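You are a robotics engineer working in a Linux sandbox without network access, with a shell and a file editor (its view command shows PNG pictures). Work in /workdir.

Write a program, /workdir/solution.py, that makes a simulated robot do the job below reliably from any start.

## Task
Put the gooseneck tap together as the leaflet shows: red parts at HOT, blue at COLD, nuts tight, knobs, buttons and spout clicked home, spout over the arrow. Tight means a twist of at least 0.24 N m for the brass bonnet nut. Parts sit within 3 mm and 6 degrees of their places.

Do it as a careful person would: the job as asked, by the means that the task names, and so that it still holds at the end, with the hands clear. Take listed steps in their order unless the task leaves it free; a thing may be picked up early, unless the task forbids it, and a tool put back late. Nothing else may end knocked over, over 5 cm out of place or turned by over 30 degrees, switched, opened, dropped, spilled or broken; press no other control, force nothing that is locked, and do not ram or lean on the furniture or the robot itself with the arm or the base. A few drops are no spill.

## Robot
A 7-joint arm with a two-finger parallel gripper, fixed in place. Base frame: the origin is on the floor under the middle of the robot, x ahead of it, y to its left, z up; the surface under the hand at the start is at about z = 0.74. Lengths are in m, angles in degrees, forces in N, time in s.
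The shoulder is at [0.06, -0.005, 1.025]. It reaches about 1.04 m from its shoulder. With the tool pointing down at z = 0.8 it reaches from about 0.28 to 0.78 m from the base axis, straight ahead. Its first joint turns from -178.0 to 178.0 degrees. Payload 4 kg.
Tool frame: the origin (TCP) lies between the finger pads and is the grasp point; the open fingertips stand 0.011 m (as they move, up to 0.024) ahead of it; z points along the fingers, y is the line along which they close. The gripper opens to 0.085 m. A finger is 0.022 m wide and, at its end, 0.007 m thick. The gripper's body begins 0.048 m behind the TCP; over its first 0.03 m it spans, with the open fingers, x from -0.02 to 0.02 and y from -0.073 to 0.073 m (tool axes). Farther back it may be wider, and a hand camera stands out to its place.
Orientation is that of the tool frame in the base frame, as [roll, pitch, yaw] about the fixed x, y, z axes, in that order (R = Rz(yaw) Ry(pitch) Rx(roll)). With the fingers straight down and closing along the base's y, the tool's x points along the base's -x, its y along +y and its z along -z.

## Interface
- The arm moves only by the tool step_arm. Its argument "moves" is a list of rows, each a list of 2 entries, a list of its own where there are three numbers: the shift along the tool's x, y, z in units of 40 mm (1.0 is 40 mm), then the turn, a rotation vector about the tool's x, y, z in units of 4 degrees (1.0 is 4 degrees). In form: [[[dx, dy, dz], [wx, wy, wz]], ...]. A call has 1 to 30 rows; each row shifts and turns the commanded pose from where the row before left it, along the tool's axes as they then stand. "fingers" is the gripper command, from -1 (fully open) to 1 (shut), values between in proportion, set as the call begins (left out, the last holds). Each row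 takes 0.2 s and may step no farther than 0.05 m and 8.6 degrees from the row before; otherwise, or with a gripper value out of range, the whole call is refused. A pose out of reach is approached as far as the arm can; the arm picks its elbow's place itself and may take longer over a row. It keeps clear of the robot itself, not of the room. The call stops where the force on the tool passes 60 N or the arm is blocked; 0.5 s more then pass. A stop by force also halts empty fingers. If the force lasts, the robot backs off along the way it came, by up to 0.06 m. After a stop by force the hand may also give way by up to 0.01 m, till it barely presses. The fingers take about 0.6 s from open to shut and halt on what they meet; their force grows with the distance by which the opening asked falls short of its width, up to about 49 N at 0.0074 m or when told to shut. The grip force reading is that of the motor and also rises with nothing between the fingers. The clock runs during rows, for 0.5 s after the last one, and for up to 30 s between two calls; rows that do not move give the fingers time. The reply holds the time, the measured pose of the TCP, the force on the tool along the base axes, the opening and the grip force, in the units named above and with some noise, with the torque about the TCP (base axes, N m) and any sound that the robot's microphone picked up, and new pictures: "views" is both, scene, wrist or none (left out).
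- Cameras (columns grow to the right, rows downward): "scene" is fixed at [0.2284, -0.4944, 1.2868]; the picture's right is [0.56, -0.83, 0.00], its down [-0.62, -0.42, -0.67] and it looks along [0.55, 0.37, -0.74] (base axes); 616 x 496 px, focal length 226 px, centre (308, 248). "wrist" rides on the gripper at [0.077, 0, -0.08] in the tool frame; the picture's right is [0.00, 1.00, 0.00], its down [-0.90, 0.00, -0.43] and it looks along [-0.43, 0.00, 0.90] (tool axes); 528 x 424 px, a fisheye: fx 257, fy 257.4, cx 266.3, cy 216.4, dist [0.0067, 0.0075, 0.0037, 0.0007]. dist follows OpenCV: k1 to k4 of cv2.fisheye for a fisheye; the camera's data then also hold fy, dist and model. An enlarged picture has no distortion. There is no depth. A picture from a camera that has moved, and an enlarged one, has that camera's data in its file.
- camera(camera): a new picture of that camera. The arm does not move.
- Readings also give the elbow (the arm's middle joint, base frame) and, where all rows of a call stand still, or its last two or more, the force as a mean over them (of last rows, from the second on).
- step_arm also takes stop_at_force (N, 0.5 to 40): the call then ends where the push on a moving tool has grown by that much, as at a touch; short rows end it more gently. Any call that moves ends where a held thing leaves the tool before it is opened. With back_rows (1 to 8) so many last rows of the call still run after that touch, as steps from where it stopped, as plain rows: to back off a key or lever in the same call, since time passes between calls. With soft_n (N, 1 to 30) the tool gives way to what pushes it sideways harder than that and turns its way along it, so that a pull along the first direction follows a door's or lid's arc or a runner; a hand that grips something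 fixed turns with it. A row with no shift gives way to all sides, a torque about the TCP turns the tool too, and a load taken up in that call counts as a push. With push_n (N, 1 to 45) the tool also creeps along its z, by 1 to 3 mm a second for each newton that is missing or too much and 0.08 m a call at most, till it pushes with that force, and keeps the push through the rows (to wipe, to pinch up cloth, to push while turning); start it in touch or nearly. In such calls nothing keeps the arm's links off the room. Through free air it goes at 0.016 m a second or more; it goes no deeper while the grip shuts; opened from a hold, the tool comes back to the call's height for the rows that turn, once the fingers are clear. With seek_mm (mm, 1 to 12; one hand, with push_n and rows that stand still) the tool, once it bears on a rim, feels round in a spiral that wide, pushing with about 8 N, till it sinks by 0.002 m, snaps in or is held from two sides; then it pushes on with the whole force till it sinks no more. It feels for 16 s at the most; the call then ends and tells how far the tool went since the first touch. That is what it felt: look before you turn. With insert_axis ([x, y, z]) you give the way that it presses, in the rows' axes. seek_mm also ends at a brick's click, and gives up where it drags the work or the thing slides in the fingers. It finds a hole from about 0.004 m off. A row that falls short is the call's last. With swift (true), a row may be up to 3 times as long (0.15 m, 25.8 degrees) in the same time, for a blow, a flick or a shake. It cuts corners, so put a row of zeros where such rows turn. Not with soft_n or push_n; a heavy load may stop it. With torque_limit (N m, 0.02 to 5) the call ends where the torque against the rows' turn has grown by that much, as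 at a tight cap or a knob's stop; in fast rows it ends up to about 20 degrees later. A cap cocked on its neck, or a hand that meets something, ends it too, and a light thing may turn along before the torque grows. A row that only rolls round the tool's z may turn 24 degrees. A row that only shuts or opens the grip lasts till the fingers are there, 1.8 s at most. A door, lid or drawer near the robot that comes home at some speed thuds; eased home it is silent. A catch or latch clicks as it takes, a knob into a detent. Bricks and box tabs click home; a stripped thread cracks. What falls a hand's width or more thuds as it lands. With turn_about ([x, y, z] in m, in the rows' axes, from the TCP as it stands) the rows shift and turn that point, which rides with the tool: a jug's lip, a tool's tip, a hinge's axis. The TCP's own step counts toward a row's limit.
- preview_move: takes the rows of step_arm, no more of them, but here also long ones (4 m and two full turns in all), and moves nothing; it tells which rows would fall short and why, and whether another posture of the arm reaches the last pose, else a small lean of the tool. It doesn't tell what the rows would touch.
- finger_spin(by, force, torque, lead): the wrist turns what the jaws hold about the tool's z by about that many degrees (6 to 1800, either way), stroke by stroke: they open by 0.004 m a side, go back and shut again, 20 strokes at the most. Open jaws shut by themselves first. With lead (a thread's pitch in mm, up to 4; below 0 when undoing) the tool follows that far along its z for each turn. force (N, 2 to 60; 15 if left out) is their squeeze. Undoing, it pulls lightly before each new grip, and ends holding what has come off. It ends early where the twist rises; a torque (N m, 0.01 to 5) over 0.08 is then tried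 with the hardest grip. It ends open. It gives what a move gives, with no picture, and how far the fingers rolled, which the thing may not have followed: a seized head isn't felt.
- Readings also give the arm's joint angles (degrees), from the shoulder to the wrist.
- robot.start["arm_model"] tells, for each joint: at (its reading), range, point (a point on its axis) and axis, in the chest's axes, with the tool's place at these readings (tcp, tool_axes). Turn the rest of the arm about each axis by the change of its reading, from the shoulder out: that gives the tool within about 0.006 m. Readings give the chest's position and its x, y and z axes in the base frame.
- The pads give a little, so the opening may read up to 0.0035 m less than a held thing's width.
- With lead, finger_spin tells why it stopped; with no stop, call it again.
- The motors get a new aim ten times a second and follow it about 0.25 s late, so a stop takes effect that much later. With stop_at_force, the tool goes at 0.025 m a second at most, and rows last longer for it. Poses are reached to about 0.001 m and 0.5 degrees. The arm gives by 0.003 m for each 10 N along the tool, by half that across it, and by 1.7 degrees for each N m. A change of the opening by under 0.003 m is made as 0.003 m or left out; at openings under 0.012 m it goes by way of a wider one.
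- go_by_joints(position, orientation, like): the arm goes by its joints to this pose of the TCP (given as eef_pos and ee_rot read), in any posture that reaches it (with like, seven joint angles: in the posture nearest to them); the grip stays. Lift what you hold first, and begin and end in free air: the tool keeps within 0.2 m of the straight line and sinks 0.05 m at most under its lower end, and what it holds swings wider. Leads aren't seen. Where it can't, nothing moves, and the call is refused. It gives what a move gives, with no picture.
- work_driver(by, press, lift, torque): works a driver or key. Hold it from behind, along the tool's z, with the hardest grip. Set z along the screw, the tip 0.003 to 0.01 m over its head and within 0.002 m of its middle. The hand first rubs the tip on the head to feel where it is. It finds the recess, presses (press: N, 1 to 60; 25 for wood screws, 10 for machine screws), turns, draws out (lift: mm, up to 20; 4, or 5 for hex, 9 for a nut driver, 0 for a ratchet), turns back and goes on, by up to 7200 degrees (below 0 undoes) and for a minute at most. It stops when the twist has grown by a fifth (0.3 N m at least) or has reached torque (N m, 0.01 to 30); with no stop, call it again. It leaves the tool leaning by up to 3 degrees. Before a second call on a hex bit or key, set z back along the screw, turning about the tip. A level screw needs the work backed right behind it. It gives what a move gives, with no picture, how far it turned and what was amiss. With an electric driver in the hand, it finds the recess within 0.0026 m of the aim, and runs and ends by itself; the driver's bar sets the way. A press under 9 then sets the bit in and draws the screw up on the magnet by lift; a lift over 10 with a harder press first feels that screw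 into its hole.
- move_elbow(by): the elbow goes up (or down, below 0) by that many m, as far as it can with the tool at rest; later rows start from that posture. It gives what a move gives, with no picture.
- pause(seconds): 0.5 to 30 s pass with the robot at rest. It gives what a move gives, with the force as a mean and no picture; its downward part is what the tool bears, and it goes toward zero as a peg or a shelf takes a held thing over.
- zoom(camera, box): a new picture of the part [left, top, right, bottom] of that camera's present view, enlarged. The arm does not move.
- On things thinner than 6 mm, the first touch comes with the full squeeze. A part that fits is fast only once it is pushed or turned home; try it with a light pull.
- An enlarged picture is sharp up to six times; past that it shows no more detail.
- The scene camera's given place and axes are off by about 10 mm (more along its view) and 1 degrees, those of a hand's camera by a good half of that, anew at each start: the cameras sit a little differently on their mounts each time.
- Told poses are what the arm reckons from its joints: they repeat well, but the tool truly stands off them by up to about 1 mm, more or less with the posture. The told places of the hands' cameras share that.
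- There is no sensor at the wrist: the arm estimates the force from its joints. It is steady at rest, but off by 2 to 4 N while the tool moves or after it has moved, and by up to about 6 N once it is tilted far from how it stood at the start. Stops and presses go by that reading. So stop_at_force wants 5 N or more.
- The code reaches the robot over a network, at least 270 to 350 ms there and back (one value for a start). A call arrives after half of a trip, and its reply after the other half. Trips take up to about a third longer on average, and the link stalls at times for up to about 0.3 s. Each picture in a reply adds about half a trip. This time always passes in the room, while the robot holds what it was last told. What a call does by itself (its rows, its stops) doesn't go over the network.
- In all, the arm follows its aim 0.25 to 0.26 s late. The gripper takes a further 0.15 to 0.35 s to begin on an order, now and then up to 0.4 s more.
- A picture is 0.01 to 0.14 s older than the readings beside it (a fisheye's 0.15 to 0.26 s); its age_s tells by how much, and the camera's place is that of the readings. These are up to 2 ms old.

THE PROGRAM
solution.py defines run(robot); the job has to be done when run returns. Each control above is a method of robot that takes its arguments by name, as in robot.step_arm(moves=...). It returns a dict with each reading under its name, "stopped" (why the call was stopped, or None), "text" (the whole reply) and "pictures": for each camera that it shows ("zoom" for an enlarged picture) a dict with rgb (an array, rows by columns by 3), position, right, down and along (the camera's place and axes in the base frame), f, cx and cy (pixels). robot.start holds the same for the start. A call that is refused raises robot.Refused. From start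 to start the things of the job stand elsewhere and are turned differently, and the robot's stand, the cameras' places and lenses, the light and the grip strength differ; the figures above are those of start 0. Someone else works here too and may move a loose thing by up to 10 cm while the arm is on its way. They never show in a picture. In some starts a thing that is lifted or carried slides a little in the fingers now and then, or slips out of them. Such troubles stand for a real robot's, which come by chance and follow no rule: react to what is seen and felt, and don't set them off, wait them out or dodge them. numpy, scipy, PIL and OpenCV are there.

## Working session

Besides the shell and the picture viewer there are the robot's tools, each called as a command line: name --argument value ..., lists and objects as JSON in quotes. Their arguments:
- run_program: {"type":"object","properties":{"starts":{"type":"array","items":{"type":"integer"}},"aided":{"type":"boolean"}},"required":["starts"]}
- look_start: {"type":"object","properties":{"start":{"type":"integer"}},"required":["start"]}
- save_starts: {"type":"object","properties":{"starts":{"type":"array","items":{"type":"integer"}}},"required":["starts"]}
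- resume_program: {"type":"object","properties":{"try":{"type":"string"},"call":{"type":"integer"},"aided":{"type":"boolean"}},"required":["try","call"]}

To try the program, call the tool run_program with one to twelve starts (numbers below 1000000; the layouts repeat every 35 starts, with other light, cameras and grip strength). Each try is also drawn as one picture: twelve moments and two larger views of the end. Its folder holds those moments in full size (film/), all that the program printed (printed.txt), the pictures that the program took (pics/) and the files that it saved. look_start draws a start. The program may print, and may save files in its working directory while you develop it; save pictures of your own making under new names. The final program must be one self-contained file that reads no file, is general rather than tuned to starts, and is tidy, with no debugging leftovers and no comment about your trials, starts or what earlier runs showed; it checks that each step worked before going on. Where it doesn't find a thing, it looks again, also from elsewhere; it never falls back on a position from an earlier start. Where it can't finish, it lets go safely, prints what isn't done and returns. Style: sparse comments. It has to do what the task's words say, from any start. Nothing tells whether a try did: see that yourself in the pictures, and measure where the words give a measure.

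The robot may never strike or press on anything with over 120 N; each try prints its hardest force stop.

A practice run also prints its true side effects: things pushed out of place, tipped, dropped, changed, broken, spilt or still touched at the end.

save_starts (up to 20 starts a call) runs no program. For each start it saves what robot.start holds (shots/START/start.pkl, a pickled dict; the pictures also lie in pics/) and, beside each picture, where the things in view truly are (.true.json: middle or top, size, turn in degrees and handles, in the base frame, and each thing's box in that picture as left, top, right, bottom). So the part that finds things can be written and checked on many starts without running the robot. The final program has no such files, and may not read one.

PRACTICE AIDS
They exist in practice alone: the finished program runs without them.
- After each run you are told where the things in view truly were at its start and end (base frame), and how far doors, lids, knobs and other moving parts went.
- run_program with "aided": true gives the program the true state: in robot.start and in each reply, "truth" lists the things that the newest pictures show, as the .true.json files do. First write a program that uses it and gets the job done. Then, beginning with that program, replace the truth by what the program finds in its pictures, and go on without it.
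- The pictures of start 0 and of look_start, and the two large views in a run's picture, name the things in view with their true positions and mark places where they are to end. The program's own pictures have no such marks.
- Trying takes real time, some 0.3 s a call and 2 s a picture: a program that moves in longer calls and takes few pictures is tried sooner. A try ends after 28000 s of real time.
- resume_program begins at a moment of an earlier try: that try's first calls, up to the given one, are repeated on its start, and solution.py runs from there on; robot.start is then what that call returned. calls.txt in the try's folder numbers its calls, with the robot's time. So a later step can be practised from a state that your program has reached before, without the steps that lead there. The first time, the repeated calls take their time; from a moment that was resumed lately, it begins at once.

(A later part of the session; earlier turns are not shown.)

```bash
cd /workdir && cat src/d_table.py; ls runs; ls runs/020_start1; cut -c1-190 runs/020_start1/trace.txt
```

```text
# ---------------------------------------------------------------- the table

def colours(view):
    """Masks of the colours that matter; tan is wood or brass, pale is white or chrome."""
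    r, g, b = np.moveaxis(cv2.GaussianBlur(view.rgb, (0, 0), 0.7) + 6, -1, 0)
    red = (r > 1.7 * g) & (r > 1.5 * b) & (g < 1.6 * b) & (r > 40)
    blue = (b > 1.42 * g) & (b > 1.7 * r) & (b > 40)
    tan = (r > 1.5 * b) & (g > 1.25 * b) & (r > 0.9 * g) & (r > 45) & ~red
    pale = (r > 0.86 * g) & (r > 0.8 * b) & (g > 75) & ~red & ~tan
    table = (r < 0.84 * g) & (b > 0.7 * g) & (g > 18) & ~blue
    masks = dict(red=red, blue=blue, tan=tan, pale=pale, table=table, other=~table,
                 label=red | blue)
    return {name: mask.astype(np.float32) for name, mask in masks.items()}


# How the fixtures look from above: (colour, weight, x range, range of |y|) in mm.
BOARD = [('other', 1, (-35, 55), (0, 145)), ('tan', 1, (32, 58), (0, 65)),
         ('label', 1, (34, 54), (75, 128)), ('table', 0.5, (80, 95), (0, 150)),
         ('table', 0.5, (-40, 60), (175, 190))]
RACK = [('tan', 1, (-22, 22), (0, 62)), ('table', 0.4, (-25, 25), (70, 90)),
        ('table', 0.3, (30, 48), (0, 65)), ('table', 0.3, (-48, -30), (0, 65))]
STAND = [('tan', 1, (-23, 23), (10, 23)), ('pale', 0.3, (-10, 10), (0, 10)),
         ('table', 0.4, (-30, 30), (35, 55)), ('table', 0.2, (35, 55), (0, 30)),
         ('table', 0.2, (-55, -35), (0, 30))]
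LEAFLET = [('other', 1, (-40, 0), (0, 205)), ('table', 0.6, (0, 30), (0, 210)),
           ('table', 0.6, (-30, 0), (220, 260))]


def find_fixture(views, pattern, z, cell=4 * MM, taken=()):
    """Where at height z a pattern fits the pictures best: (score from 0 to 1, pose)."""
    xs, ys = np.arange(-0.25, 1.3, cell), np.arange(-1.2, 1.2, cell)
    grid = np.stack(np.broadcast_arrays(xs, ys[:, None], z), -1)
    names = sorted({name for name, *_ in pattern})
    plan, seen = 0, 1e-6
    for view in views:
        masks = colours(view)
        shown = view.covers(grid) & ~view.behind_hand(grid)
        layers = view.sample(np.dstack([masks[name] for name in names] + [view.rgb.max(-1)]), grid)
        shown = (shown & (layers[..., -1] > 6))[..., None]
        plan, seen = plan + layers[..., :-1] * shown, seen + shown
    plan = (plan / seen).astype(np.float32)
    for points in taken:
        cells = ((points - grid[0, 0])[:, :2] / cell).astype(np.int32)
        cv2.fillConvexPoly(plan, cv2.convexHull(cells), 0)
    half = int(max(np.hypot(max(map(abs, x)), y[1]) for *_, x, y in pattern) * MM / cell) + 1
    ticks = np.arange(-half, half + 1) * cell / MM
    patch = np.stack(np.broadcast_arrays(ticks, ticks[:, None], 0), -1)

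    def best_at(yaw):
        x, y, _ = np.moveaxis(patch @ turn(yaw * Z), -1, 0)
        template = np.zeros((*x.shape, len(names)), np.float32)
        for name, weight, (x0, x1), (y0, y1) in pattern:
            area = (x0 <= x) & (x <= x1) & (y0 <= abs(y)) & (abs(y) <= y1)
            template[..., names.index(name)] += weight * area / area.sum()
        _, score, _, (i, j) = cv2.minMaxLoc(cv2.matchTemplate(plan, template, cv2.TM_CCORR))
        return score / template.sum(), yaw, i, j

    rough = max(map(best_at, range(0, 360, 8)))[1]
    score, yaw, i, j = max(map(best_at, range(rough - 5, rough + 6)))
    return score, Pose(grid[j + half, i + half], turn(yaw * Z))

001_start0
003_start0
004_start0
005_start0
006_start0
007_start0
008_start0
009_start0
010_start0
011_start0
012_start0
013_start0
014_start0
015_start0
016_start0
017_start0
017_start19
017_start4
017_start7
018_start0
018_start1
018_start10
018_start19
018_start2
018_start3
018_start4
018_start5
018_start6
018_start7
018_start8
018_start9
019_start0
019_start19
019_start2
020_start1
020_start19
020_start3
020_start4
020_start5
020_start6
020_start7
020_start8
calls.txt
film
film.png
log.pkl
pics
printed.txt
solution.py
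trace.txt
[18] calibrated [ 4.4726  3.9653 12.3366  0.7146  0.2567 -0.0926] [ 0.6101 -0.0995  0.7895] -179.6 rms 0.837
[18] labels [0.439 -0.408]
[18] rack 0.954 [0.694  0.188  0.7595] 0
[18] stand 0.738 [ 0.718  -0.396   0.7695] 99.0
[18] leaflet 0.961 [ 0.85   -0.112   0.7395] -168.0
[21] spout 0.69 [ 0.7221 -0.3987  0.7411] -179.0 0.654
[22] identify other [ 0.4167 -0.1956] knob 0.764 [ 0.4163 -0.1953  0.7395] 0
[23] identify blue [0.4734 0.0781] blue button 0.904 [0.4718 0.0791 0.7395] 0
[24] identify other [ 0.7211 -0.0744] collar 0.659 [ 0.7135 -0.0755  0.7395] 0
[25] identify tan [0.6909 0.0303] nut 0.824 [0.691  0.0308 0.7395] 0
[26] identify tan [0.5624 0.1433] nut 0.877 [0.5614 0.1443 0.7395] 0
[27] identify red [0.7608 0.0441] red cartridge 0.787 [0.7556 0.0405 0.7395] 0
[28] identify red [0.5044 0.2573] red button 0.858 [0.5038 0.2601 0.7395] 0
[29] identify other [ 0.6069 -0.5018] knob 0.739 [ 0.6091 -0.4984  0.7395] 0
[30] identify blue [0.7662 0.2915] blue cartridge 0.805 [0.7616 0.2847 0.7395] 0
[30] pick red cartridge [0.7556 0.0405 0.7395] 0 cost 0.171 [-44.   0.   0.] None
[33] revisit red cartridge 0.902 [1.0269 0.1491 0.    ]
[36] revisit red cartridge 0.875 [ 0.1847 -0.1008  0.    ]
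[38] gripped 8.6 [-3.1 71.2 -25.9 34.0 24.9 78.1 -51.3]
[39] insert red cartridge cost 0.455 [-0.  0.  0.]
[42] held red cartridge 0.747 0.747 [-0.2771  0.6292 -0.0603] [ 0.1551 -0.7201  0.0018]
[42] target 0.846 [0.3595 0.731  0.    ] [-23.0 43.0 -39.7 88.4 30.4 59.8 -24.2]
[44] inserted False 0.164 [0.5724 0.0217 0.1616]
[47] confirm red cartridge 0.837 [1.017  0.5943 0.    ] [0. 0. 0.]
[48] confirm red cartridge 0.83 [1.     0.5788 0.    ] [0. 0. 0.]
[48] pick blue cartridge [0.7616 0.2847 0.7395] 0 cost 1.2 [ -2.   0. -10.] None
[51] revisit blue cartridge 0.849 [3.3088 1.5846 0.    ]
[54] revisit blue cartridge 0.804 [0.2289 0.0244 0.    ]
[55] gripped 8.6 [15.3 75.6 -37.3 26.8 38.2 72.9 -11.8]
[56] insert blue cartridge cost 1.3 [ -0.   0. -10.]
[59] held blue cartridge 0.585 0.585 [-0.2438 -0.2965 -0.0111] [ 0.0073 -0.2924  0.0012]
[59] target 0.828 [-0.8472  0.2866  0.    ] [-41.6 40.2 -35.2 91.7 31.5 47.4 -24.6]
[61]    stopped: stopped in row 19: the force on the tool changed by as much as was asked; the commanded po [0.614 -0.202 0.845] [-1.3 -2.0 -0.1]
[61] inserted True 0.0463 [ 0.7993 -0.053   0.052 ]
[64] confirm blue cartridge 0.916 [-0.0874  0.1208  0.    ] [ 0.  0. -0.]
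[65] confirm blue cartridge 0.917 [-0.1002  0.1101  0.    ] [0. 0. 0.]
[65] pick nut [0.5614 0.1443 0.7395] 0 cost 0.00081 [3. 0. 0.] None
[68] revisit nut 0.938 [0.582  1.3041 0.    ]
[71] revisit nut 0.843 [-0.0046 -0.0995  0.    ]
[72] gripped 35.6 [-5.7 54.9 -38.8 88.9 41.3 51.3 -27.9]
[73] insert nut cost 0.0295 [-0. -0.  0.]
[76] held nut 0.783 0.792 [-0.6678  0.3109  0.9923] [-0.0116 -0.685   0.0003]
[76] target 0.809 [0.7718 0.6981 0.    ] [-23.6 42.8 -40.9 87.6 30.5 61.3 -24.2]
[78] inserted False -1.4 [-0.5049 -0.4285 -1.3992]
[81] confirm nut 0.75 [0.288  0.2434 0.    ] [0. 0. 0.]
[84] spin [ 1.6693  0.2917 -4.589 ] [fingers rolled: 910.0]
[85]    stopped: the twist at the wrist rose to the torque asked for [0.61 0.0026 0.826] [-0.1 -1.0 0.4]
[85] spin [ 0.9693  0.5917 -7.489 ] [fingers rolled: 502.0]
[87] confirm nut 0.828 [1.3608 0.7902 0.    ] [ 0.  0. -0.]
[87] pick nut [0.691  0.0308 0.7395] 0 cost 0.0477 [-3.  0.  0.] None
[90] revisit nut 0.904 [0.0156 0.1541 0.    ]
[93] revisit nut 0.817 [ 0.2564 -0.0705  0.    ]
[94] gripped 36.0 [3.2 59.5 1.2 61.4 -1.2 59.2 -2.0]
[95] insert nut cost 0.0261 [-0.  0.  0.]
[98] held nut 0.802 0.807 [-0.9555  0.1544  1.273 ] [ 0.0502 -0.5762  0.0019]
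[98] target 0.795 [-0.3459  0.4894  0.    ] [-16.9 40.0 5.4 80.4 -3.7 59.9 3.4]
[100]    stopped: stopped in row 24: the force on the tool changed by as much as was asked; the commanded po [0.612 -0.201 0.839] [0 -2.0 2.2]
[100] inserted True 2.7 [ 1.0601 -0.3798  2.7193]
[101] PROBLEM the nut did not go in
[101] insert nut cost 0.0576 [-0. -0. -0.]
[104] held nut 0.82 0.82 [ 0.0156  0.0107 -0.0506] [ 0.0279 -0.993   0.0007]
[104] target 0.801 [-0.5612  0.1904  0.    ] [-17.1 39.5 5.3 80.9 -3.8 59.2 3.5]
[106] inserted False -1.1 [-0.8878  0.1771 -1.141 ]
[109] confirm nut 0.784 [-1.0784  0.0193  0.    ] [0. 0. 0.]
[112] spin [ 0.0724  0.0862 -4.289 ] [fingers rolled: 910.0]
[113]    stopped: the twist at the wrist rose to the torque asked for [0.61 -0.201 0.828] [0.6 -1.8 0.5]
[113] spin [-0.4276 -0.0138 -6.089 ] [fingers rolled: 541.0]
[115] confirm nut 0.852 [-1.1481  0.0465  0.    ] [0. 0. 0.]
[115] pick knob [ 0.4163 -0.1953  0.7395] 0 cost 0.000247 [-2.  0.  0.] None
[118] revisit knob 0.803 [-1.5745  1.6886  0.    ]
[121] revisit knob 0.698 [0.439 0.567 0.   ]
[122] gripped 46.1 [-26.5 37.8 3.4 114.5 -4.6 27.9 3.3]
[123] insert knob cost 0.0118 [-0.  0.  0.]
[126] held knob 0.727 0.728 [-0.9145  0.2798  1.242 ] [0.0798 0.0942 0.0004]
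[126] target 0.693 [0.2548 0.6123 0.    ] [-2.1 35.6 -3.2 88.7 2.1 55.7 -1.3]
[128] inserted False -1.1 [-0.1157 -0.3615 -1.1399]
[131] confirm knob 0.774 [0.5322 0.4252 0.    ] [ 0.  0. -0.]
[134]    stopped: stopped in row 6: the force on the tool changed by as much as was asked; the commanded pos [0.609 0.0017 0.875] [0.5 -1.9 2.1]
[137]     heard: snap
[137] pressed 1 [-0.2307 -0.3083  0.0797] [-0.4307 -0.3083 -1.2203] deep 12.0 [-5.5  1.  19. ]
[141] confirm knob 0.769 [0.0988 0.2231 0.    ] [ 0.  0. -0.]
[141] pick knob [ 0.6091 -0.4984  0.7395] 0 cost 0.763 [-18.   0.  -5.] None
[145] revisit knob 0.719 [-3.6713  1.448   0.    ]
[148] revisit knob 0.709 [0.0155 0.1054 0.    ]
[149] gripped 45.4 [-40.0 74.4 9.6 26.5 -8.1 74.6 -16.0]
[150] insert knob cost 0.417 [ 0.  0. -5.]
[153] held knob 0.717 0.73 [-0.794   0.1259  1.2447] [-0.1046 -0.0257 -0.0097]
[153] target 0.783 [-0.7763  0.5547  0.    ] [-20.3 36.9 0.2 85.8 -0.4 52.3 1.1]
[155] inserted False -1.3 [-0.4782 -0.1937 -1.3105]
[158] confirm knob 0.716 [-0.8002  0.2582  0.    ] [ 0.  0. -0.]
[165]     heard: snap
[165] pressed 1 [ 0.5724 -0.1138 -0.0203] [-0.0276 -0.0138 -1.3203] deep 16.0 [-7.   2.3 26.4]
[169] confirm knob 0.752 [-1.3795  0.0319  0.    ] [ 0.  0. -0.]
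[169] pick red button [0.5038 0.2601 0.7395] 0 cost 5.07e-05 [-1.  0.  0.] None
[172] revisit red button 0.932 [1.0761 2.8952 0.    ]
[175] revisit red button 0.904 [0.6257 0.6922 0.    ]
[176] gripped 24.1 [24.4 47.5 -9.7 90.6 10.2 43.0 -8.2]
[177] insert red button cost 0.0236 [0. 0. 0.]
[180] held red button 0.736 0.739 [-1.7183  0.3951  2.5265] [ 0.0811 -1.2212 -0.0024]
[180] target 0.7 [-0.0464  0.6539  0.    ] [-2.6 35.2 -3.7 87.8 2.3 57.1 -1.0]
[182]    stopped: stopped in row 10: the force on the tool changed by as much as was asked; the commanded po [0.611 0.0024 0.88] [-0.7 -0.8 0.6]
[182] inserted True 0.947 [ 0.2996 -0.1874  0.946 ]
[185] confirm red button 0.937 [ 0.7395 -0.1164  0.    ] [ 0.  0. -0.]
[192]     heard: snap
[192] pressed 1 [0.7693 0.2917 0.1604] [ 0.3693  0.3917 -1.0396] deep 16.0 [-6.3  1.  28.1]
[196] confirm red button 0.906 [0.8542 0.1152 0.    ] [0. 0. 0.]
[196] pick blue button [0.4718 0.0791 0.7395] 0 cost 0.000165 [-2.  0.  0.] None
[199] revisit blue button 0.903 [0.3862 2.0375 0.    ]
[202] revisit blue button 0.879 [0.3287 0.0225 0.    ]
[204] gripped 24.1 [7.9 39.0 -4.4 111.3 5.7 29.9 -6.3]
[205] insert blue button cost 0.00833 [ 0. -0.  0.]
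[208] held blue button 0.802 0.805 [-1.6102 -0.1304  2.252 ] [ 0.0227 -1.1911  0.0016]
[208] target 0.732 [-1.3542  0.285   0.    ] [-19.0 39.4 2.5 79.7 -2.1 61.3 2.6]
[210] inserted False -1.9 [-0.0908 -0.3238 -1.8692]
[213] confirm blue button 0.941 [-0.4452 -0.4782  0.    ] [ 0.  0. -0.]
[218]     heard: snap
[218] pressed 1 [ 0.5724 -0.3138  0.2604] [-0.0276  0.0862 -1.1396] deep 8.0 [-3.3  2.1 15.5]
[222] confirm blue button 0.888 [-0.0727 -0.237   0.    ] [ 0.  0. -0.]
[222] pick collar [ 0.7135 -0.0755  0.7395] 0 cost 0.408 [-4.  0.  0.] None
[225] revisit collar 0.806 [-0.5043 -0.0749  0.    ]
[228] revisit collar 0.766 [0.4681 0.147  0.    ]
[229] gripped 49.3 [-6.4 63.2 1.3 53.6 -1.6 63.0 -2.4]
[230] insert collar cost 1.8 [-70.   0.  -0.]
[233] held collar 0.71 0.711 [-1.5448  0.2913  1.8254] [ 0.0389 -0.18    0.0021]
[233] target 0.783 [0.3811 0.7796 0.    ] [4.0 42.6 17.3 82.0 -13.6 57.4 -63.0]
[235]    stopped: stopped in row 23: the force on the tool changed by as much as was asked; the commanded po [0.611 -0.0994 0.813] [-0.3 0.6 0.9]
[235] inserted True -1.9 [ 0.207   0.603  -1.9365]
[238] confirm collar 0.696 [0.4335 0.2251 0.    ] [0. 0. 0.]
[239] confirm collar 0.723 [0.6724 0.3693 0.    ] [0. 0. 0.]
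[239] pick spout [ 0.7221 -0.3987  0.7411] 0.654 cost 5.1 [111.  -1.  47.] None
[244] revisit spout 0.551 [-3.2977 -5.3578  0.    ]
[247] revisit spout 0.643 [ 0.0964 -0.0438  0.    ]
[248] gripped 18.4 [-11.7 76.1 14.2 29.3 34.6 72.2 85.2]
[249] insert spout cost 4.9 [87. -0. 47.]
[252] held spout 0.59 0.597 [ 0.5836  0.4362 -1.3275] [-0.2131 -0.2343 -0.4405]
[252] target 0.637 [-0.4587 -0.8857  0.    ] [17.9 52.5 13.6 66.7 33.2 81.9 59.0]
[254]    stopped: stopped in row 10: the force on the tool changed by as much as was asked; the commanded po [0.609 -0.103 0.906] [-1.7 -5.1 -2.2]
[254] inserted True 22.0 [ 0.5407 -1.228  21.9941]
[255] PROBLEM the spout did not go in
[255] insert spout cost 4.9 [87. -1. 47.]
[258] held spout 0.581 0.581 [ 0.0024 -0.1027 -0.4744] [-0.1244  0.1464 -0.0621]
[258] target 0.664 [-0.2971 -1.3389  0.    ] [17.6 52.6 13.5 66.5 33.1 82.0 58.5]
[260]    stopped: stopped in row 10: the force on the tool changed by as much as was asked; the commanded po [0.609 -0.103 0.906] [-0.2 -2.8 -1.8]
[260] inserted True 22.3 [ 0.2216 -0.4847 22.3109]
[261] PROBLEM the spout did not go in
[261] set down spout 0 [ 0.4201 -0.1009  0.7395] cost 4.3 [ 2.  0. 38.]
[264] held spout 0.638 0.641 [ 0.1065 -0.3971 -0.1691] [-0.3444 -0.6465 -0.3395]
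[266] down 8.4 -1.5 [-10.9 54.2 20.6 77.9 -11.1 88.4 13.5]
[267]     heard: thud
[273] spout 0.15 [ 0.7162 -0.3877  0.7435] 115.0 0.563
[276] spout 0.162 [ 0.7096 -0.3947  0.7436] -23.5 1.1
[281] spout 0.144 [ 0.7137 -0.3918  0.7435] -23.3 0.897
[284] spout 0.179 [ 0.7141 -0.3843  0.7436] -66.2 1.1
[289] spout 0.162 [ 0.7397 -0.4004  0.7434] 61.1 1.2
[289] cpu 38.5
```

```bash
cd /workdir && for s in 3 7; do echo == $s; grep -v "revisit\|identify\|confirm\|heard: snap" runs/020_start$s/trace.txt | cut -c1-170; done
```

```text
== 3
[18] calibrated [ 0.02   -2.4094  2.3264 -0.1928 -0.2663 -0.3826] [0.6105 0.1503 0.7902] -179.8 rms 0.214
[18] labels [0.533 -0.678]
[18] rack 0.957 [0.698  0.436  0.7602] 0
[18] stand 0.72 [ 0.718  -0.144   0.7702] 97.0
[18] leaflet 0.969 [0.87   0.092  0.7402] 178.0
[21] spout 0.665 [ 0.7209 -0.1494  0.743 ] -179.3 0.882
[32] pick red cartridge [0.7141 0.2006 0.7402] 0 cost 0.000454 [3. 0. 0.] None
[39] gripped 8.8 [11.7 67.0 -17.4 41.6 16.7 72.9 -3.7]
[40] insert red cartridge cost 0.462 [ 5.  0. -0.]
[43] held red cartridge 0.661 0.661 [-0.0368  0.2172 -0.1383] [ 0.1075 -0.1424  0.0007]
[43] target 0.846 [ 0.0507 -0.2036  0.    ] [12.1 45.1 -22.5 75.6 17.7 62.5 -6.7]
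[45]    stopped: stopped in row 17: the force on the tool changed by as much as was asked; the commanded po [0.611 0.252 0.844] [-1.5 -0.1 2.0]
[45] inserted True 0.137 [ 0.4357 -0.0705  0.1368]
[49] pick blue cartridge [0.7976 0.1626 0.7402] 0 cost 1.2 [ -3.   0. -10.] None
[57] gripped 8.8 [9.2 71.9 -14.4 30.2 15.0 69.0 -6.8]
[58] insert blue cartridge cost 1.3 [ -5.   0. -10.]
[61] held blue cartridge 0.659 0.683 [-0.3813  0.3488 -0.4227] [ 0.0949 -0.1041  0.0167]
[61] target 0.9 [-0.3035 -0.6617  0.    ] [-3.9 32.9 -14.6 98.6 14.1 40.4 -17.4]
[63]    stopped: stopped in row 8: the force on the tool changed by as much as was asked; the commanded pos [0.615 0.0484 0.862] [-1.3 -0.6 1.1]
[63] inserted True 17.6 [ 0.1735 -0.1244 17.6425]
[64] PROBLEM the blue cartridge did not go in
[64] insert blue cartridge cost 1.3 [ -5.   0. -10.]
[67] held blue cartridge 0.642 0.642 [ 0.0405 -0.0366 -0.0418] [0.0465 0.0104 0.0082]
[67] target 0.885 [-0.7274 -0.596   0.    ] [-4.3 32.9 -15.4 98.6 14.8 40.4 -18.2]
[69]    stopped: stopped in row 18: the force on the tool changed by as much as was asked; the commanded po [0.615 0.049 0.845] [-0.1 -1.3 1.4]
[69] inserted True 0.099 [0.6252 0.425  0.0918]
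[73] pick nut [0.5335 0.4443 0.7402] 0 cost 0.000848 [-3.  0.  0.] None
[75] gone blue button [0.4384 0.1993 0.7402]
[80] gripped 35.6 [35.2 63.7 -20.2 55.6 20.2 63.7 -13.7]
[81] insert nut cost 0.0276 [-5.  0. -0.]
[84] held nut 0.774 0.775 [-0.4169  0.2218  0.6418] [ 0.0031 -0.1622  0.0005]
[84] target 0.846 [0.5709 0.0712 0.    ] [14.6 44.1 -19.3 75.2 15.0 63.3 -15.3]
[86]    stopped: stopped in row 25: the force on the tool changed by as much as was asked; the commanded po [0.611 0.252 0.837] [-1.7 -2.2 1.5]
[86] inserted True 1.6 [-0.3414 -0.4083  1.5549]
[92] spin [ 0.9558  0.1498 -2.8951] [fingers rolled: 910.0]
[93]    stopped: the twist at the wrist rose to the torque asked for [0.61 0.251 0.83] [0.5 -0.2 1.4]
[93] spin [ 0.0558 -0.4502 -4.6951] [fingers rolled: 501.0]
[95] pick nut [0.5556 0.352  0.7402] 0 cost 0.359 [64.  0.  0.] None
[103] gripped 34.8 [25.5 58.6 -20.8 68.2 21.2 56.8 51.2]
[104] insert nut cost 0.0191 [ 4.  0. -0.]
[107] held nut 0.806 0.807 [-0.6045  0.0495  0.9215] [ 0.0601 -0.1434 -0.    ]
[107] target 0.876 [-0.0587 -0.1857  0.    ] [3.2 36.4 -2.1 87.9 1.4 55.8 4.6]
[109]    stopped: stopped in row 24: the force on the tool changed by as much as was asked; the commanded po [0.612 0.0493 0.838] [-0.1 -0.6 1.6]
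[109] inserted True 3.1 [0.4417 0.3252 3.0771]
[110] PROBLEM the nut did not go in
[110] insert nut cost 0.0321 [ 4. -0. -0.]
[113] held nut 0.812 0.817 [-0.005   0.0006 -0.0188] [ 0.0658 -0.3057  0.0005]
[113] target 0.872 [ 0.2432 -0.3351  0.    ] [3.3 36.1 -2.1 88.0 1.5 55.7 4.6]
[115]    stopped: stopped in row 26: the force on the tool changed by as much as was asked; the commanded po [0.612 0.0488 0.838] [-1.5 0 0.8]
[115] inserted True 2.4 [ 0.0367 -0.0305  2.393 ]
[121] spin [-0.0195 -0.5514 -3.8951] [fingers rolled: 920.0]
[122]    stopped: the twist at the wrist rose to the torque asked for [0.61 0.0479 0.83] [-0.7 -1.3 1.8]
[122] spin [-0.7195 -0.8514 -4.8951] [fingers rolled: 501.0]
[124] pick knob [ 0.4411 -0.152   0.7402] 0 cost 8.28e-05 [1. 0. 0.] None
[132] gripped 44.4 [-19.4 38.1 3.6 113.5 -4.4 28.5 6.2]
[133] insert knob cost 0.0133 [-5. -0. -0.]
[136] held knob 0.68 0.684 [-0.202   0.3838  0.6884] [ 0.1111  0.2977 -0.0002]
[136] target 0.809 [ 0.0602 -0.1914  0.    ] [22.0 42.4 -5.2 75.2 4.1 62.6 -7.3]
[138]    stopped: stopped in row 19: the force on the tool changed by as much as was asked; the commanded po [0.611 0.252 0.851] [-2.4 0.3 1.9]
[138] inserted True -0.283 [-0.1834 -0.3931 -0.282 ]
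[144]    stopped: stopped in row 7: the force on the tool changed by as much as was asked; the commanded pos [0.611 0.252 0.876] [-1.6 -0.6 2.0]
[151] pressed 1 [0.4558 0.1498 0.3737] [ 0.8558  0.2498 -0.7263] deep 28.0 [-6.6 -3.9 37. ]
[155] pick knob [ 0.6354 -0.3046  0.7402] 0 cost 0.000433 [-2.  0.  0.] None
[163] gripped 45.2 [-26.1 61.7 4.8 55.7 -4.7 62.9 0.7]
[164] insert knob cost 0.00982 [5. 0. 0.]
[167] held knob 0.652 0.665 [-0.4326 -0.4839  0.6613] [ 0.0894  0.1595 -0.0004]
[167] target 0.79 [-0.5109 -0.3899  0.    ] [1.7 36.3 -4.6 87.3 3.5 56.8 2.9]
[169]    stopped: stopped in row 18: the force on the tool changed by as much as was asked; the commanded po [0.611 0.0483 0.851] [-1.6 -0.7 2.3]
[169] inserted True -0.357 [-0.5706 -0.5805 -0.3569]
[175]    stopped: stopped in row 7: the force on the tool changed by as much as was asked; the commanded pos [0.611 0.0491 0.876] [-1.7 -0.7 1.7]
[178] pressed 1 [-0.0195  0.3486  0.1737] [-0.3195  0.4486 -0.9263] deep 12.0 [-5.  -0.9 17.8]
[182] pick red button [0.4779 0.4036 0.7402] 0 cost 0.00132 [-4.  0.  0.] None
[190] gripped 23.6 [39.0 53.8 -9.6 75.3 10.0 51.7 -10.7]
[191] insert red button cost 0.0132 [-5. -0. -0.]
[194] held red button 0.758 0.746 [-1.1807  0.1218  1.2663] [ 0.0369 -0.7377 -0.0003]
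[194] target 0.777 [-0.0692 -0.2831  0.    ] [21.7 42.1 -6.2 74.6 4.9 63.8 -7.8]
[196] inserted False -0.691 [ 0.1163 -0.0404 -0.6868]
[202]    stopped: stopped in row 6: the force on the tool changed by as much as was asked; the commanded pos [0.611 0.252 0.885] [-1.6 -0.9 2.6]
[207] pressed 1 [0.3558 0.2498 0.2543] [-0.0442 -0.1502 -0.9457] deep 20.0 [-7.  -2.3 27. ]
[211] pick blue button [0.4369 0.1976 0.7402] 0 cost 0.00021 [2. 0. 0.] None
[218] gripped 23.6 [22.9 39.6 -6.8 109.5 8.3 31.5 -5.1]
[219] insert blue button cost 0.00989 [5. 0. 0.]
[222] held blue button 0.707 0.716 [-0.9856  0.5047  1.5638] [ 0.0222  0.1099 -0.003 ]
[222] target 0.78 [-0.7139 -0.8322  0.    ] [2.3 35.2 -3.3 87.3 2.2 57.4 4.3]
[224] inserted False -1.1 [-0.112   0.0645 -1.06  ]
[230]    stopped: stopped in row 7: the force on the tool changed by as much as was asked; the commanded pos [0.611 0.0492 0.885] [-2.2 -0.2 2.6]
[235] pressed 1 [-0.2195  0.4486  0.3543] [-0.4195  0.4486 -1.3457] deep 20.0 [-8.5  0.  29.8]
[239] pick collar [0.7627 0.0384 0.7402] 0 cost 0.408 [-4.  0.  0.] None
[246] gripped 49.6 [3.2 71.4 0.6 34.3 -0.5 74.3 -2.8]
[247] insert collar cost 1.7 [64. -0. -0.]
[250] held collar 0.657 0.658 [-0.5786  0.2607  0.8251] [ 0.0627  0.1467 -0.0009]
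[250] target 0.835 [ 0.0097 -0.5301  0.    ] [1.7 44.6 -16.8 78.7 13.6 58.8 59.0]
[252]    stopped: stopped in row 24: the force on the tool changed by as much as was asked; the commanded po [0.611 0.15 0.814] [-1.2 -0.8 2.2]
[252] inserted True -1.1 [ 0.3035 -0.2267 -1.1234]
[256] pick spout [ 0.7209 -0.1494  0.743 ] 0.882 cost 4.8 [93. -1. 47.] None
[265] gripped 18.4 [7.3 73.6 6.0 34.8 39.3 87.3 66.1]
[266] PROBLEM there is no room to fit the spout
[266] PROBLEM there is no room to fit the spout
[266] set down spout 0 [ 0.4914 -0.1301  0.7402] cost 4.4 [ 2.  0. 38.]
[268]     out of reach, approached as far as the arm can: row 11 (row 11: joint 6 at its end (1 is at the shoulder); short by 0.006 m and 4.0 degrees)
[268] PROBLEM the arm was held up on its way
[268] PROBLEM there is no room to fit the spout
[268] set down spout 0 [ 0.4914 -0.1301  0.7402] cost 4.0 [ 2.  0. 38.]
[270] held spout 0.686 0.686 [ 0.209   0.1534 -1.0641] [-0.082   0.6279 -0.2076]
[272] down 9.6 -2.3 [-14.9 63.4 18.0 55.0 -11.0 101.3 10.3]
[279] spout 0.147 [ 0.7132 -0.1397  0.7443] 25.5 0.79
[282] spout 0.192 [ 0.7033 -0.1276  0.7442] -6.6 1.1
[287] spout 0.191 [ 0.7144 -0.1432  0.7443] 31.3 0.315
[290] spout 0.222 [ 0.7118 -0.1345  0.7443] -54.2 1.3
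[295] spout 0.205 [ 0.712  -0.1516  0.7442] 11.4 0.821
[295] cpu 36.7
== 7
[18] calibrated [ 7.2203 -2.4379  9.1549  0.098   0.6877 -0.1366] [0.6101 0.1503 0.7891] 179.7 rms 0.187
[18] labels [0.524 -0.601]
[18] rack 0.958 [0.698  0.436  0.7591] 0
[18] stand 0.734 [ 0.714  -0.144   0.7691] 96.0
[18] leaflet 0.964 [0.834  0.204  0.7391] 170.0
[21] spout 0.67 [ 0.7169 -0.1507  0.7415] -180.0 0.693
[31] pick red cartridge [0.5529 0.5552 0.7391] 0 cost 1.2 [  1.   0. -10.] None
[38] gripped 8.6 [39.7 71.7 -34.8 36.5 35.4 68.1 -10.6]
[39] insert red cartridge cost 1.3 [  5.   0. -10.]
[42] held red cartridge 0.684 0.763 [-2.6697 -0.5746  3.0065] [0.0006 1.2965 0.0025]
[42] target 0.885 [-0.5645  0.0317  0.    ] [2.8 42.9 -35.5 87.1 30.8 49.3 -17.4]
[44]    stopped: stopped in row 10: the force on the tool changed by as much as was asked; the commanded po [0.616 0.255 0.862] [-4.1 -1.4 0]
[44] inserted True 14.9 [-0.4674 -0.0608 14.9284]
[45] PROBLEM the red cartridge did not go in
[45] insert red cartridge cost 1.1 [ 5.  0. -9.]
[48] held red cartridge 0.664 0.663 [ 1.4951  0.1338 -1.7834] [ 0.024  -0.9506  0.005 ]
[48] target 0.882 [-0.3577 -0.0512  0.    ] [4.0 43.2 -34.2 84.6 28.9 52.1 -16.1]
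[50]    stopped: stopped in row 10: the force on the tool changed by as much as was asked; the commanded po [0.615 0.254 0.861] [-2.7 -1.9 0.8]
[50] inserted True 15.7 [-0.2396 -0.0769 15.7254]
[51] PROBLEM the red cartridge did not go in
[51] set down red cartridge 0 [0.4199 0.1112 0.7391] cost 2.1 [22.  0. -9.]
[54] held red cartridge 0.688 0.688 [ 0.7791  0.1295 -1.0574] [ 0.0002 -0.4254  0.0005]
[56] down 0.141 -0.465 [-5.4 33.6 -25.8 126.5 37.1 16.5 -10.6]
[61] pick red cartridge [0.4208 0.1117 0.7391] 0 cost 0.000299 [2. 0. 0.] None
[68] gripped 8.6 [-1.5 36.2 -25.9 118.0 29.3 31.9 -25.3]
[69] insert red cartridge cost 0.453 [ 5.  0. -0.]
[71] held red cartridge 0.661 0.661 [-0.0022 -0.1715 -0.0527] [-0.0933 -0.4561 -0.0016]
[71] target 0.852 [-0.5312  0.2296  0.    ] [7.6 47.2 -31.8 75.2 25.3 64.4 -12.5]
[73]    stopped: stopped in row 17: the force on the tool changed by as much as was asked; the commanded po [0.611 0.252 0.844] [-2.1 0.4 0.7]
[73] inserted True 0.249 [0.2449 0.1638 0.2488]
[77] pick blue cartridge [0.4723 0.4611 0.7391] 0 cost 0.000156 [2. 0. 0.] None
[84] gripped 8.6 [34.2 59.8 -32.2 64.8 31.1 62.9 -16.6]
[85] insert blue cartridge cost 0.478 [ 4.  0. -0.]
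[88] held blue cartridge 0.687 0.729 [-0.0106 -0.123  -0.4882] [ 0.0239 -0.4931  0.0004]
[88] target 0.836 [ 0.5738 -0.3102  0.    ] [-12.7 39.7 -28.3 88.6 21.0 56.5 -11.8]
[90]    stopped: stopped in row 18: the force on the tool changed by as much as was asked; the commanded po [0.61 0.0483 0.843] [-0.2 -0.9 0.5]
[90] inserted True 0.287 [-0.2051 -0.0024  0.2863]
[94] pick nut [0.5832 0.4353 0.7391] 0 cost 4.96e-07 [-0.  0.  0.] None
[101] gripped 35.6 [31.1 70.0 -29.0 43.5 28.9 71.6 -11.9]
[102] insert nut cost 0.0308 [ 5. -0.  0.]
[105] held nut 0.768 0.774 [-0.9391 -0.1437  1.0158] [ 0.0134 -0.5122  0.0009]
[105] target 0.793 [-0.3909  0.1614  0.    ] [7.8 46.9 -31.7 74.5 24.9 65.7 -12.0]
[107]    stopped: stopped in row 24: the force on the tool changed by as much as was asked; the commanded po [0.611 0.253 0.836] [-4.3 -1.2 0.9]
[107] inserted True 2.0 [-0.2545  0.3695  1.9756]
[113] spin [-0.633   0.3425 -2.9098] [fingers rolled: 900.0]
[114]    stopped: the twist at the wrist rose to the torque asked for [0.61 0.252 0.828] [-2.0 -0.6 1.3]
[114] spin [-0.733   0.1425 -5.1098] [fingers rolled: 501.0]
[116] pick nut [0.4394 0.3613 0.7391] 0 cost 0.00111 [-4.  0.  0.] None
[123] gripped 36.0 [37.5 48.5 -10.0 89.7 10.9 42.7 -12.0]
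[124] insert nut cost 0.0356 [ 4.  0. -0.]
[127] held nut 0.744 0.746 [-0.8484 -0.3995  0.8352] [ 0.2732 -0.5453  0.0038]
[127] target 0.872 [ 0.8256 -0.5254  0.    ] [1.8 36.1 -4.4 88.7 3.1 55.1 2.8]
[129]    stopped: stopped in row 27: the force on the tool changed by as much as was asked; the commanded po [0.611 0.0491 0.833] [0 -0.9 0]
[129] inserted True -1.2 [-0.8771  0.9192 -1.2458]
[135] spin [ 0.5129 -0.0602 -3.1098] [fingers rolled: 920.0]
[136]    stopped: the twist at the wrist rose to the torque asked for [0.61 0.0487 0.829] [-1.1 -0.6 1.6]
[136] spin [ 0.1129 -0.0602 -4.6098] [fingers rolled: 515.0]
[138] pick knob [ 0.486  -0.1479  0.7391] 0 cost 0.00912 [-11.   0.   0.] None
[145] gripped 46.1 [-15.2 41.5 5.8 104.8 -6.8 34.1 -4.9]
[146] insert knob cost 0.0133 [ 5. -0.  0.]
[149] held knob 0.704 0.704 [-0.1138 -0.349   0.2843] [ 0.1613  0.0987 -0.0007]
[149] target 0.752 [-0.7036  0.2846  0.    ] [19.6 42.5 -8.2 75.6 6.3 62.1 1.2]
[151] inserted False -0.285 [-0.0533  0.1976 -0.2845]
[157]    stopped: stopped in row 7: the force on the tool changed by as much as was asked; the commanded pos [0.611 0.252 0.876] [-1.5 -1.4 2.9]
[162] pressed 1 [-0.133   0.1425  1.059 ] [-0.833  -0.2575 -0.241 ] deep 20.0 [-6.6 -3.1 26.7]
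[166] pick knob [ 0.5768 -0.0793  0.7391] 0 cost 1.5 [118.   0.   0.] None
[173] gripped 44.3 [-23.4 50.7 -25.0 89.2 27.0 46.0 97.4]
[174]    stopped: stopped in row 4: the held thing left the tool; the commanded pose is now the measured one [0.578 -0.0789 0.808] [-2.1 -0.6 1.7]
[174] PROBLEM the part slipped out of the fingers
[178] pick knob [ 0.5773 -0.0814  0.7391] 0 cost 1.7 [88.  0.  0.] None
[185] gripped 44.6 [-20.0 49.3 -18.3 89.1 19.4 44.8 74.1]
[186] insert knob cost 0.0277 [ 4.  0. -0.]
[189] held knob 0.657 0.666 [-0.448  -0.4346  0.5027] [ 0.0464 -0.1378  0.0003]
[189] target 0.763 [0.9934 0.0086 0.    ] [3.0 35.5 -2.2 88.6 1.4 55.5 4.4]
[191]    stopped: stopped in row 19: the force on the tool changed by as much as was asked; the commanded po [0.61 0.0488 0.85] [-1.7 -1.2 0.6]
[191] inserted True -0.205 [-0.6958  0.2011 -0.2052]
[197]    stopped: stopped in row 6: the force on the tool changed by as much as was asked; the commanded pos [0.61 0.0488 0.876] [-1.1 -1.6 1.6]
[202] pressed 1 [0.4129 0.0398 0.959 ] [ 0.1129  0.1398 -0.341 ] deep 20.0 [-6.7 -2.  30. ]
[206] pick red button [0.3664 0.5583 0.7391] 0 cost 0.000147 [-1.  0.  0.] None
[213] gripped 24.1 [56.6 60.5 -11.1 59.7 11.1 60.6 -7.7]
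[214] insert red button cost 0.00983 [ 5.  0. -0.]
[216]    stopped: stopped in row 6: the held thing left the tool; the commanded pose is now the measured one [0.466 0.455 0.883] [-1.2 -1.8 -0.1]
[216]     heard: thud
[216] PROBLEM the part slipped out of the fingers
[219] pick red button [0.4809 0.4488 0.7391] 0 cost 0.000562 [3. 0. 0.] None
[227] gripped 21.2 [42.5 57.8 -9.2 65.3 9.2 57.4 -2.5]
[228] insert red button cost 0.0098 [ 5.  0. -0.]
[231] held red button 0.718 0.714 [-0.8062 -1.2893  1.1379] [-0.0433 -3.2974  0.0003]
[231] target 0.788 [-0.5703  0.1533  0.    ] [20.7 41.9 -6.0 74.5 4.4 63.7 2.5]
[233]    stopped: stopped in row 10: the force on the tool changed by as much as was asked; the commanded po [0.612 0.252 0.882] [-2.2 -0.3 2.1]
[233] inserted True 2.8 [0.9421 0.8578 2.8179]
[234] PROBLEM the red button did not go in
[234] insert red button cost 0.285 [ 5.  0. -3.]
[237] held red button 0.745 0.742 [-0.5579 -0.0387  0.7435] [-0.0295 -1.3039 -0.0022]
[237] target 0.799 [-0.8157  0.2397  0.    ] [20.0 39.6 -6.4 78.9 4.3 58.5 2.7]
[239]    stopped: stopped in row 9: the force on the tool changed by as much as was asked; the commanded pos [0.61 0.251 0.882] [-0.7 -2.5 0.8]
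[239] inserted True 2.6 [-0.0407 -0.2264  2.639 ]
[240] PROBLEM the red button did not go in
[240] set down red button 0 [0.4916 0.4309 0.7391] cost 1.6 [-5.  0. -5.]
[243] held red button 0.735 0.735 [ 0.4633  0.225  -0.6664] [-0.017  -0.0414 -0.0031]
[245] down 0.143 -0.681 [41.3 53.7 -6.9 74.8 8.0 47.3 -10.3]
[250] pick red button [0.4909 0.4298 0.7541] 179.8 cost 24.1 [ -0.   0. -55.] -90
[257] gripped 24.1 [49.8 56.7 6.7 125.0 2.8 -56.5 -6.8]
[258] set down red button -90 [0.4916 0.4309 0.7391] cost 3.7 [-64.   0.  35.]
[260] held red button 0.777 0.862 [-0.3178  0.0327  0.6548] [0.0494 8.9913 0.061 ]
[262]    stopped: stopped in row 10: the force on the tool changed by as much as was asked; the commanded po [0.509 0.423 0.766] [-0.2 -0.4 2.0]
[262] down 96.1 2.0 [31.8 81.9 13.3 21.8 -40.8 103.3 -46.8]
[267] pick red button [0.4986 0.4244 0.7511] 90.0 cost 8.4 [112.  -0.  30.] 0
[274] gripped 24.1 [66.0 55.3 9.5 81.8 32.5 43.8 73.6]
[275] set down red button 0 [0.4916 0.4309 0.7391] cost 5.8 [ -5.   0. -60.]
[278] held red button 0.893 0.893 [ 0.2811  0.5814 -0.2378] [0.0035 0.1794 0.0062]
[280] down 0.223 -0.0361 [14.6 77.3 -47.4 125.2 -13.8 -77.8 48.6]
[285] unwinding [18.5 65.2 -69.2 67.7 -121.0 -82.1 146.2]
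[288] pick red button [0.4914 0.431  0.7391] 0 cost 0.00153 [5. 0. 0.] None
[295] gripped 23.8 [38.2 57.5 -13.9 67.6 13.8 56.4 -3.6]
[296] insert red button cost 0.0201 [ 5.  0. -0.]
[299] held red button 0.735 0.748 [-1.1371 -0.2652  1.5153] [0.0183 0.0046 0.0018]
[299] target 0.781 [-0.903  -0.0056  0.    ] [18.1 42.1 -10.8 75.0 7.8 63.3 0.1]
[301] inserted False -1.1 [ 0.0935  0.3108 -1.1163]
[307]    stopped: stopped in row 6: the force on the tool changed by as much as was asked; the commanded pos [0.611 0.252 0.885] [-1.3 -0.4 0.7]
[310] pressed 1 [0.467  0.4425 0.8396] [ 0.567   0.3425 -0.0604] deep 12.0 [-5.  -2.4 16.4]
[314] pick blue button [0.4264 0.2733 0.7391] 0 cost 0.000536 [3. 0. 0.] None
[321] gripped 24.1 [29.4 42.2 -10.7 104.1 12.5 34.5 -7.5]
[322] insert blue button cost 0.0276 [ 4.  0. -0.]
[325] held blue button 0.701 0.728 [-1.173   0.3628  1.4427] [ 0.028  -0.2681  0.0008]
[325] target 0.814 [ 0.555  -0.1634  0.    ] [0.8 35.2 -5.3 88.1 3.3 56.7 2.8]
[327] inserted False -1.1 [-0.269  -0.2155 -1.0522]
[333]    stopped: stopped in row 6: the force on the tool changed by as much as was asked; the commanded pos [0.61 0.0487 0.885] [-2.9 -1.1 1.5]
[337] pressed 1 [ 0.4129 -0.0602  1.3396] [ 0.2129  0.7398 -0.1604] deep 16.0 [-6.9  0.1 23. ]
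[341] pick collar [0.7135 0.0453 0.7391] 0 cost 0.456 [-4.  0.  0.] None
[348] gripped 50.0 [3.6 63.2 -1.3 53.6 1.3 63.2 -4.8]
[349] insert collar cost 1.7 [64. -0. -0.]
[350]    stopped: stopped in row 4: the held thing left the tool; the commanded pose is now the measured one [0.714 0.0475 0.897] [-2.1 -2.5 1.3]
[350] PROBLEM the part slipped out of the fingers
[353] pick collar [0.7119 0.0564 0.7391] 0 cost 0.46 [-5.  0.  0.] None
[360] gripped 50.0 [4.6 63.0 -0.9 54.2 1.0 62.9 -5.6]
[361] insert collar cost 1.7 [64. -0. -0.]
[364] held collar 0.657 0.657 [-0.703  -0.4159  0.8613] [-0.0482 -0.1548 -0.0007]
[364] target 0.813 [0.4327 0.1092 0.    ] [0.5 44.9 -19.1 79.2 15.8 58.3 57.0]
[366]    stopped: stopped in row 23: the force on the tool changed by as much as was asked; the commanded po [0.61 0.151 0.813] [-2.3 -0.6 -0.8]
[366] inserted True -0.76 [-0.5017 -0.0555 -0.7645]
[370] pick spout [ 0.7169 -0.1507  0.7415] 0.693 cost 4.8 [92. -1. 47.] None
[378] gripped 18.4 [6.8 73.4 4.2 35.5 41.1 87.2 65.6]
[379] PROBLEM there is no room to fit the spout
[379] PROBLEM there is no room to fit the spout
[379] set down spout 0 [ 0.4887 -0.1291  0.7391] cost 4.4 [ 2.  0. 38.]
[381]     out of reach, approached as far as the arm can: row 11 (row 11: joint 6 at its end (1 is at the shoulder); short by 0.006 m and 6.0 degrees)
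[381] PROBLEM the arm was held up on its way
[381] PROBLEM there is no room to fit the spout
[381] set down spout 0 [ 0.4887 -0.1291  0.7391] cost 4.0 [ 2.  0. 38.]
[383] held spout 0.165 0.351 [18.0465  0.5696 -6.6437] [ 0.6196 14.8716  0.0069]
[385]    stopped: stopped in row 5: the force on the tool changed by as much as was asked; the commanded pos [0.484 -0.176 0.841] [0 0.4 0.9]
[385] down 9.0 11.1 [-12.9 62.1 23.0 56.2 -13.8 102.3 12.8]
[392] spout 0.136 [ 0.7116 -0.1422  0.7431] 119.6 0.463
[395] spout 0.234 [ 0.6993 -0.1293  0.7431] -13.6 1.1
[400] spout 0.151 [ 0.7123 -0.1444  0.7431] -1.1 0.555
[403] spout 0.185 [ 0.7082 -0.1372  0.7431] -54.6 0.612
[408] spout 0.146 [ 0.7122 -0.1526  0.7431] -30.9 0.548
[408] cpu 49.9
```

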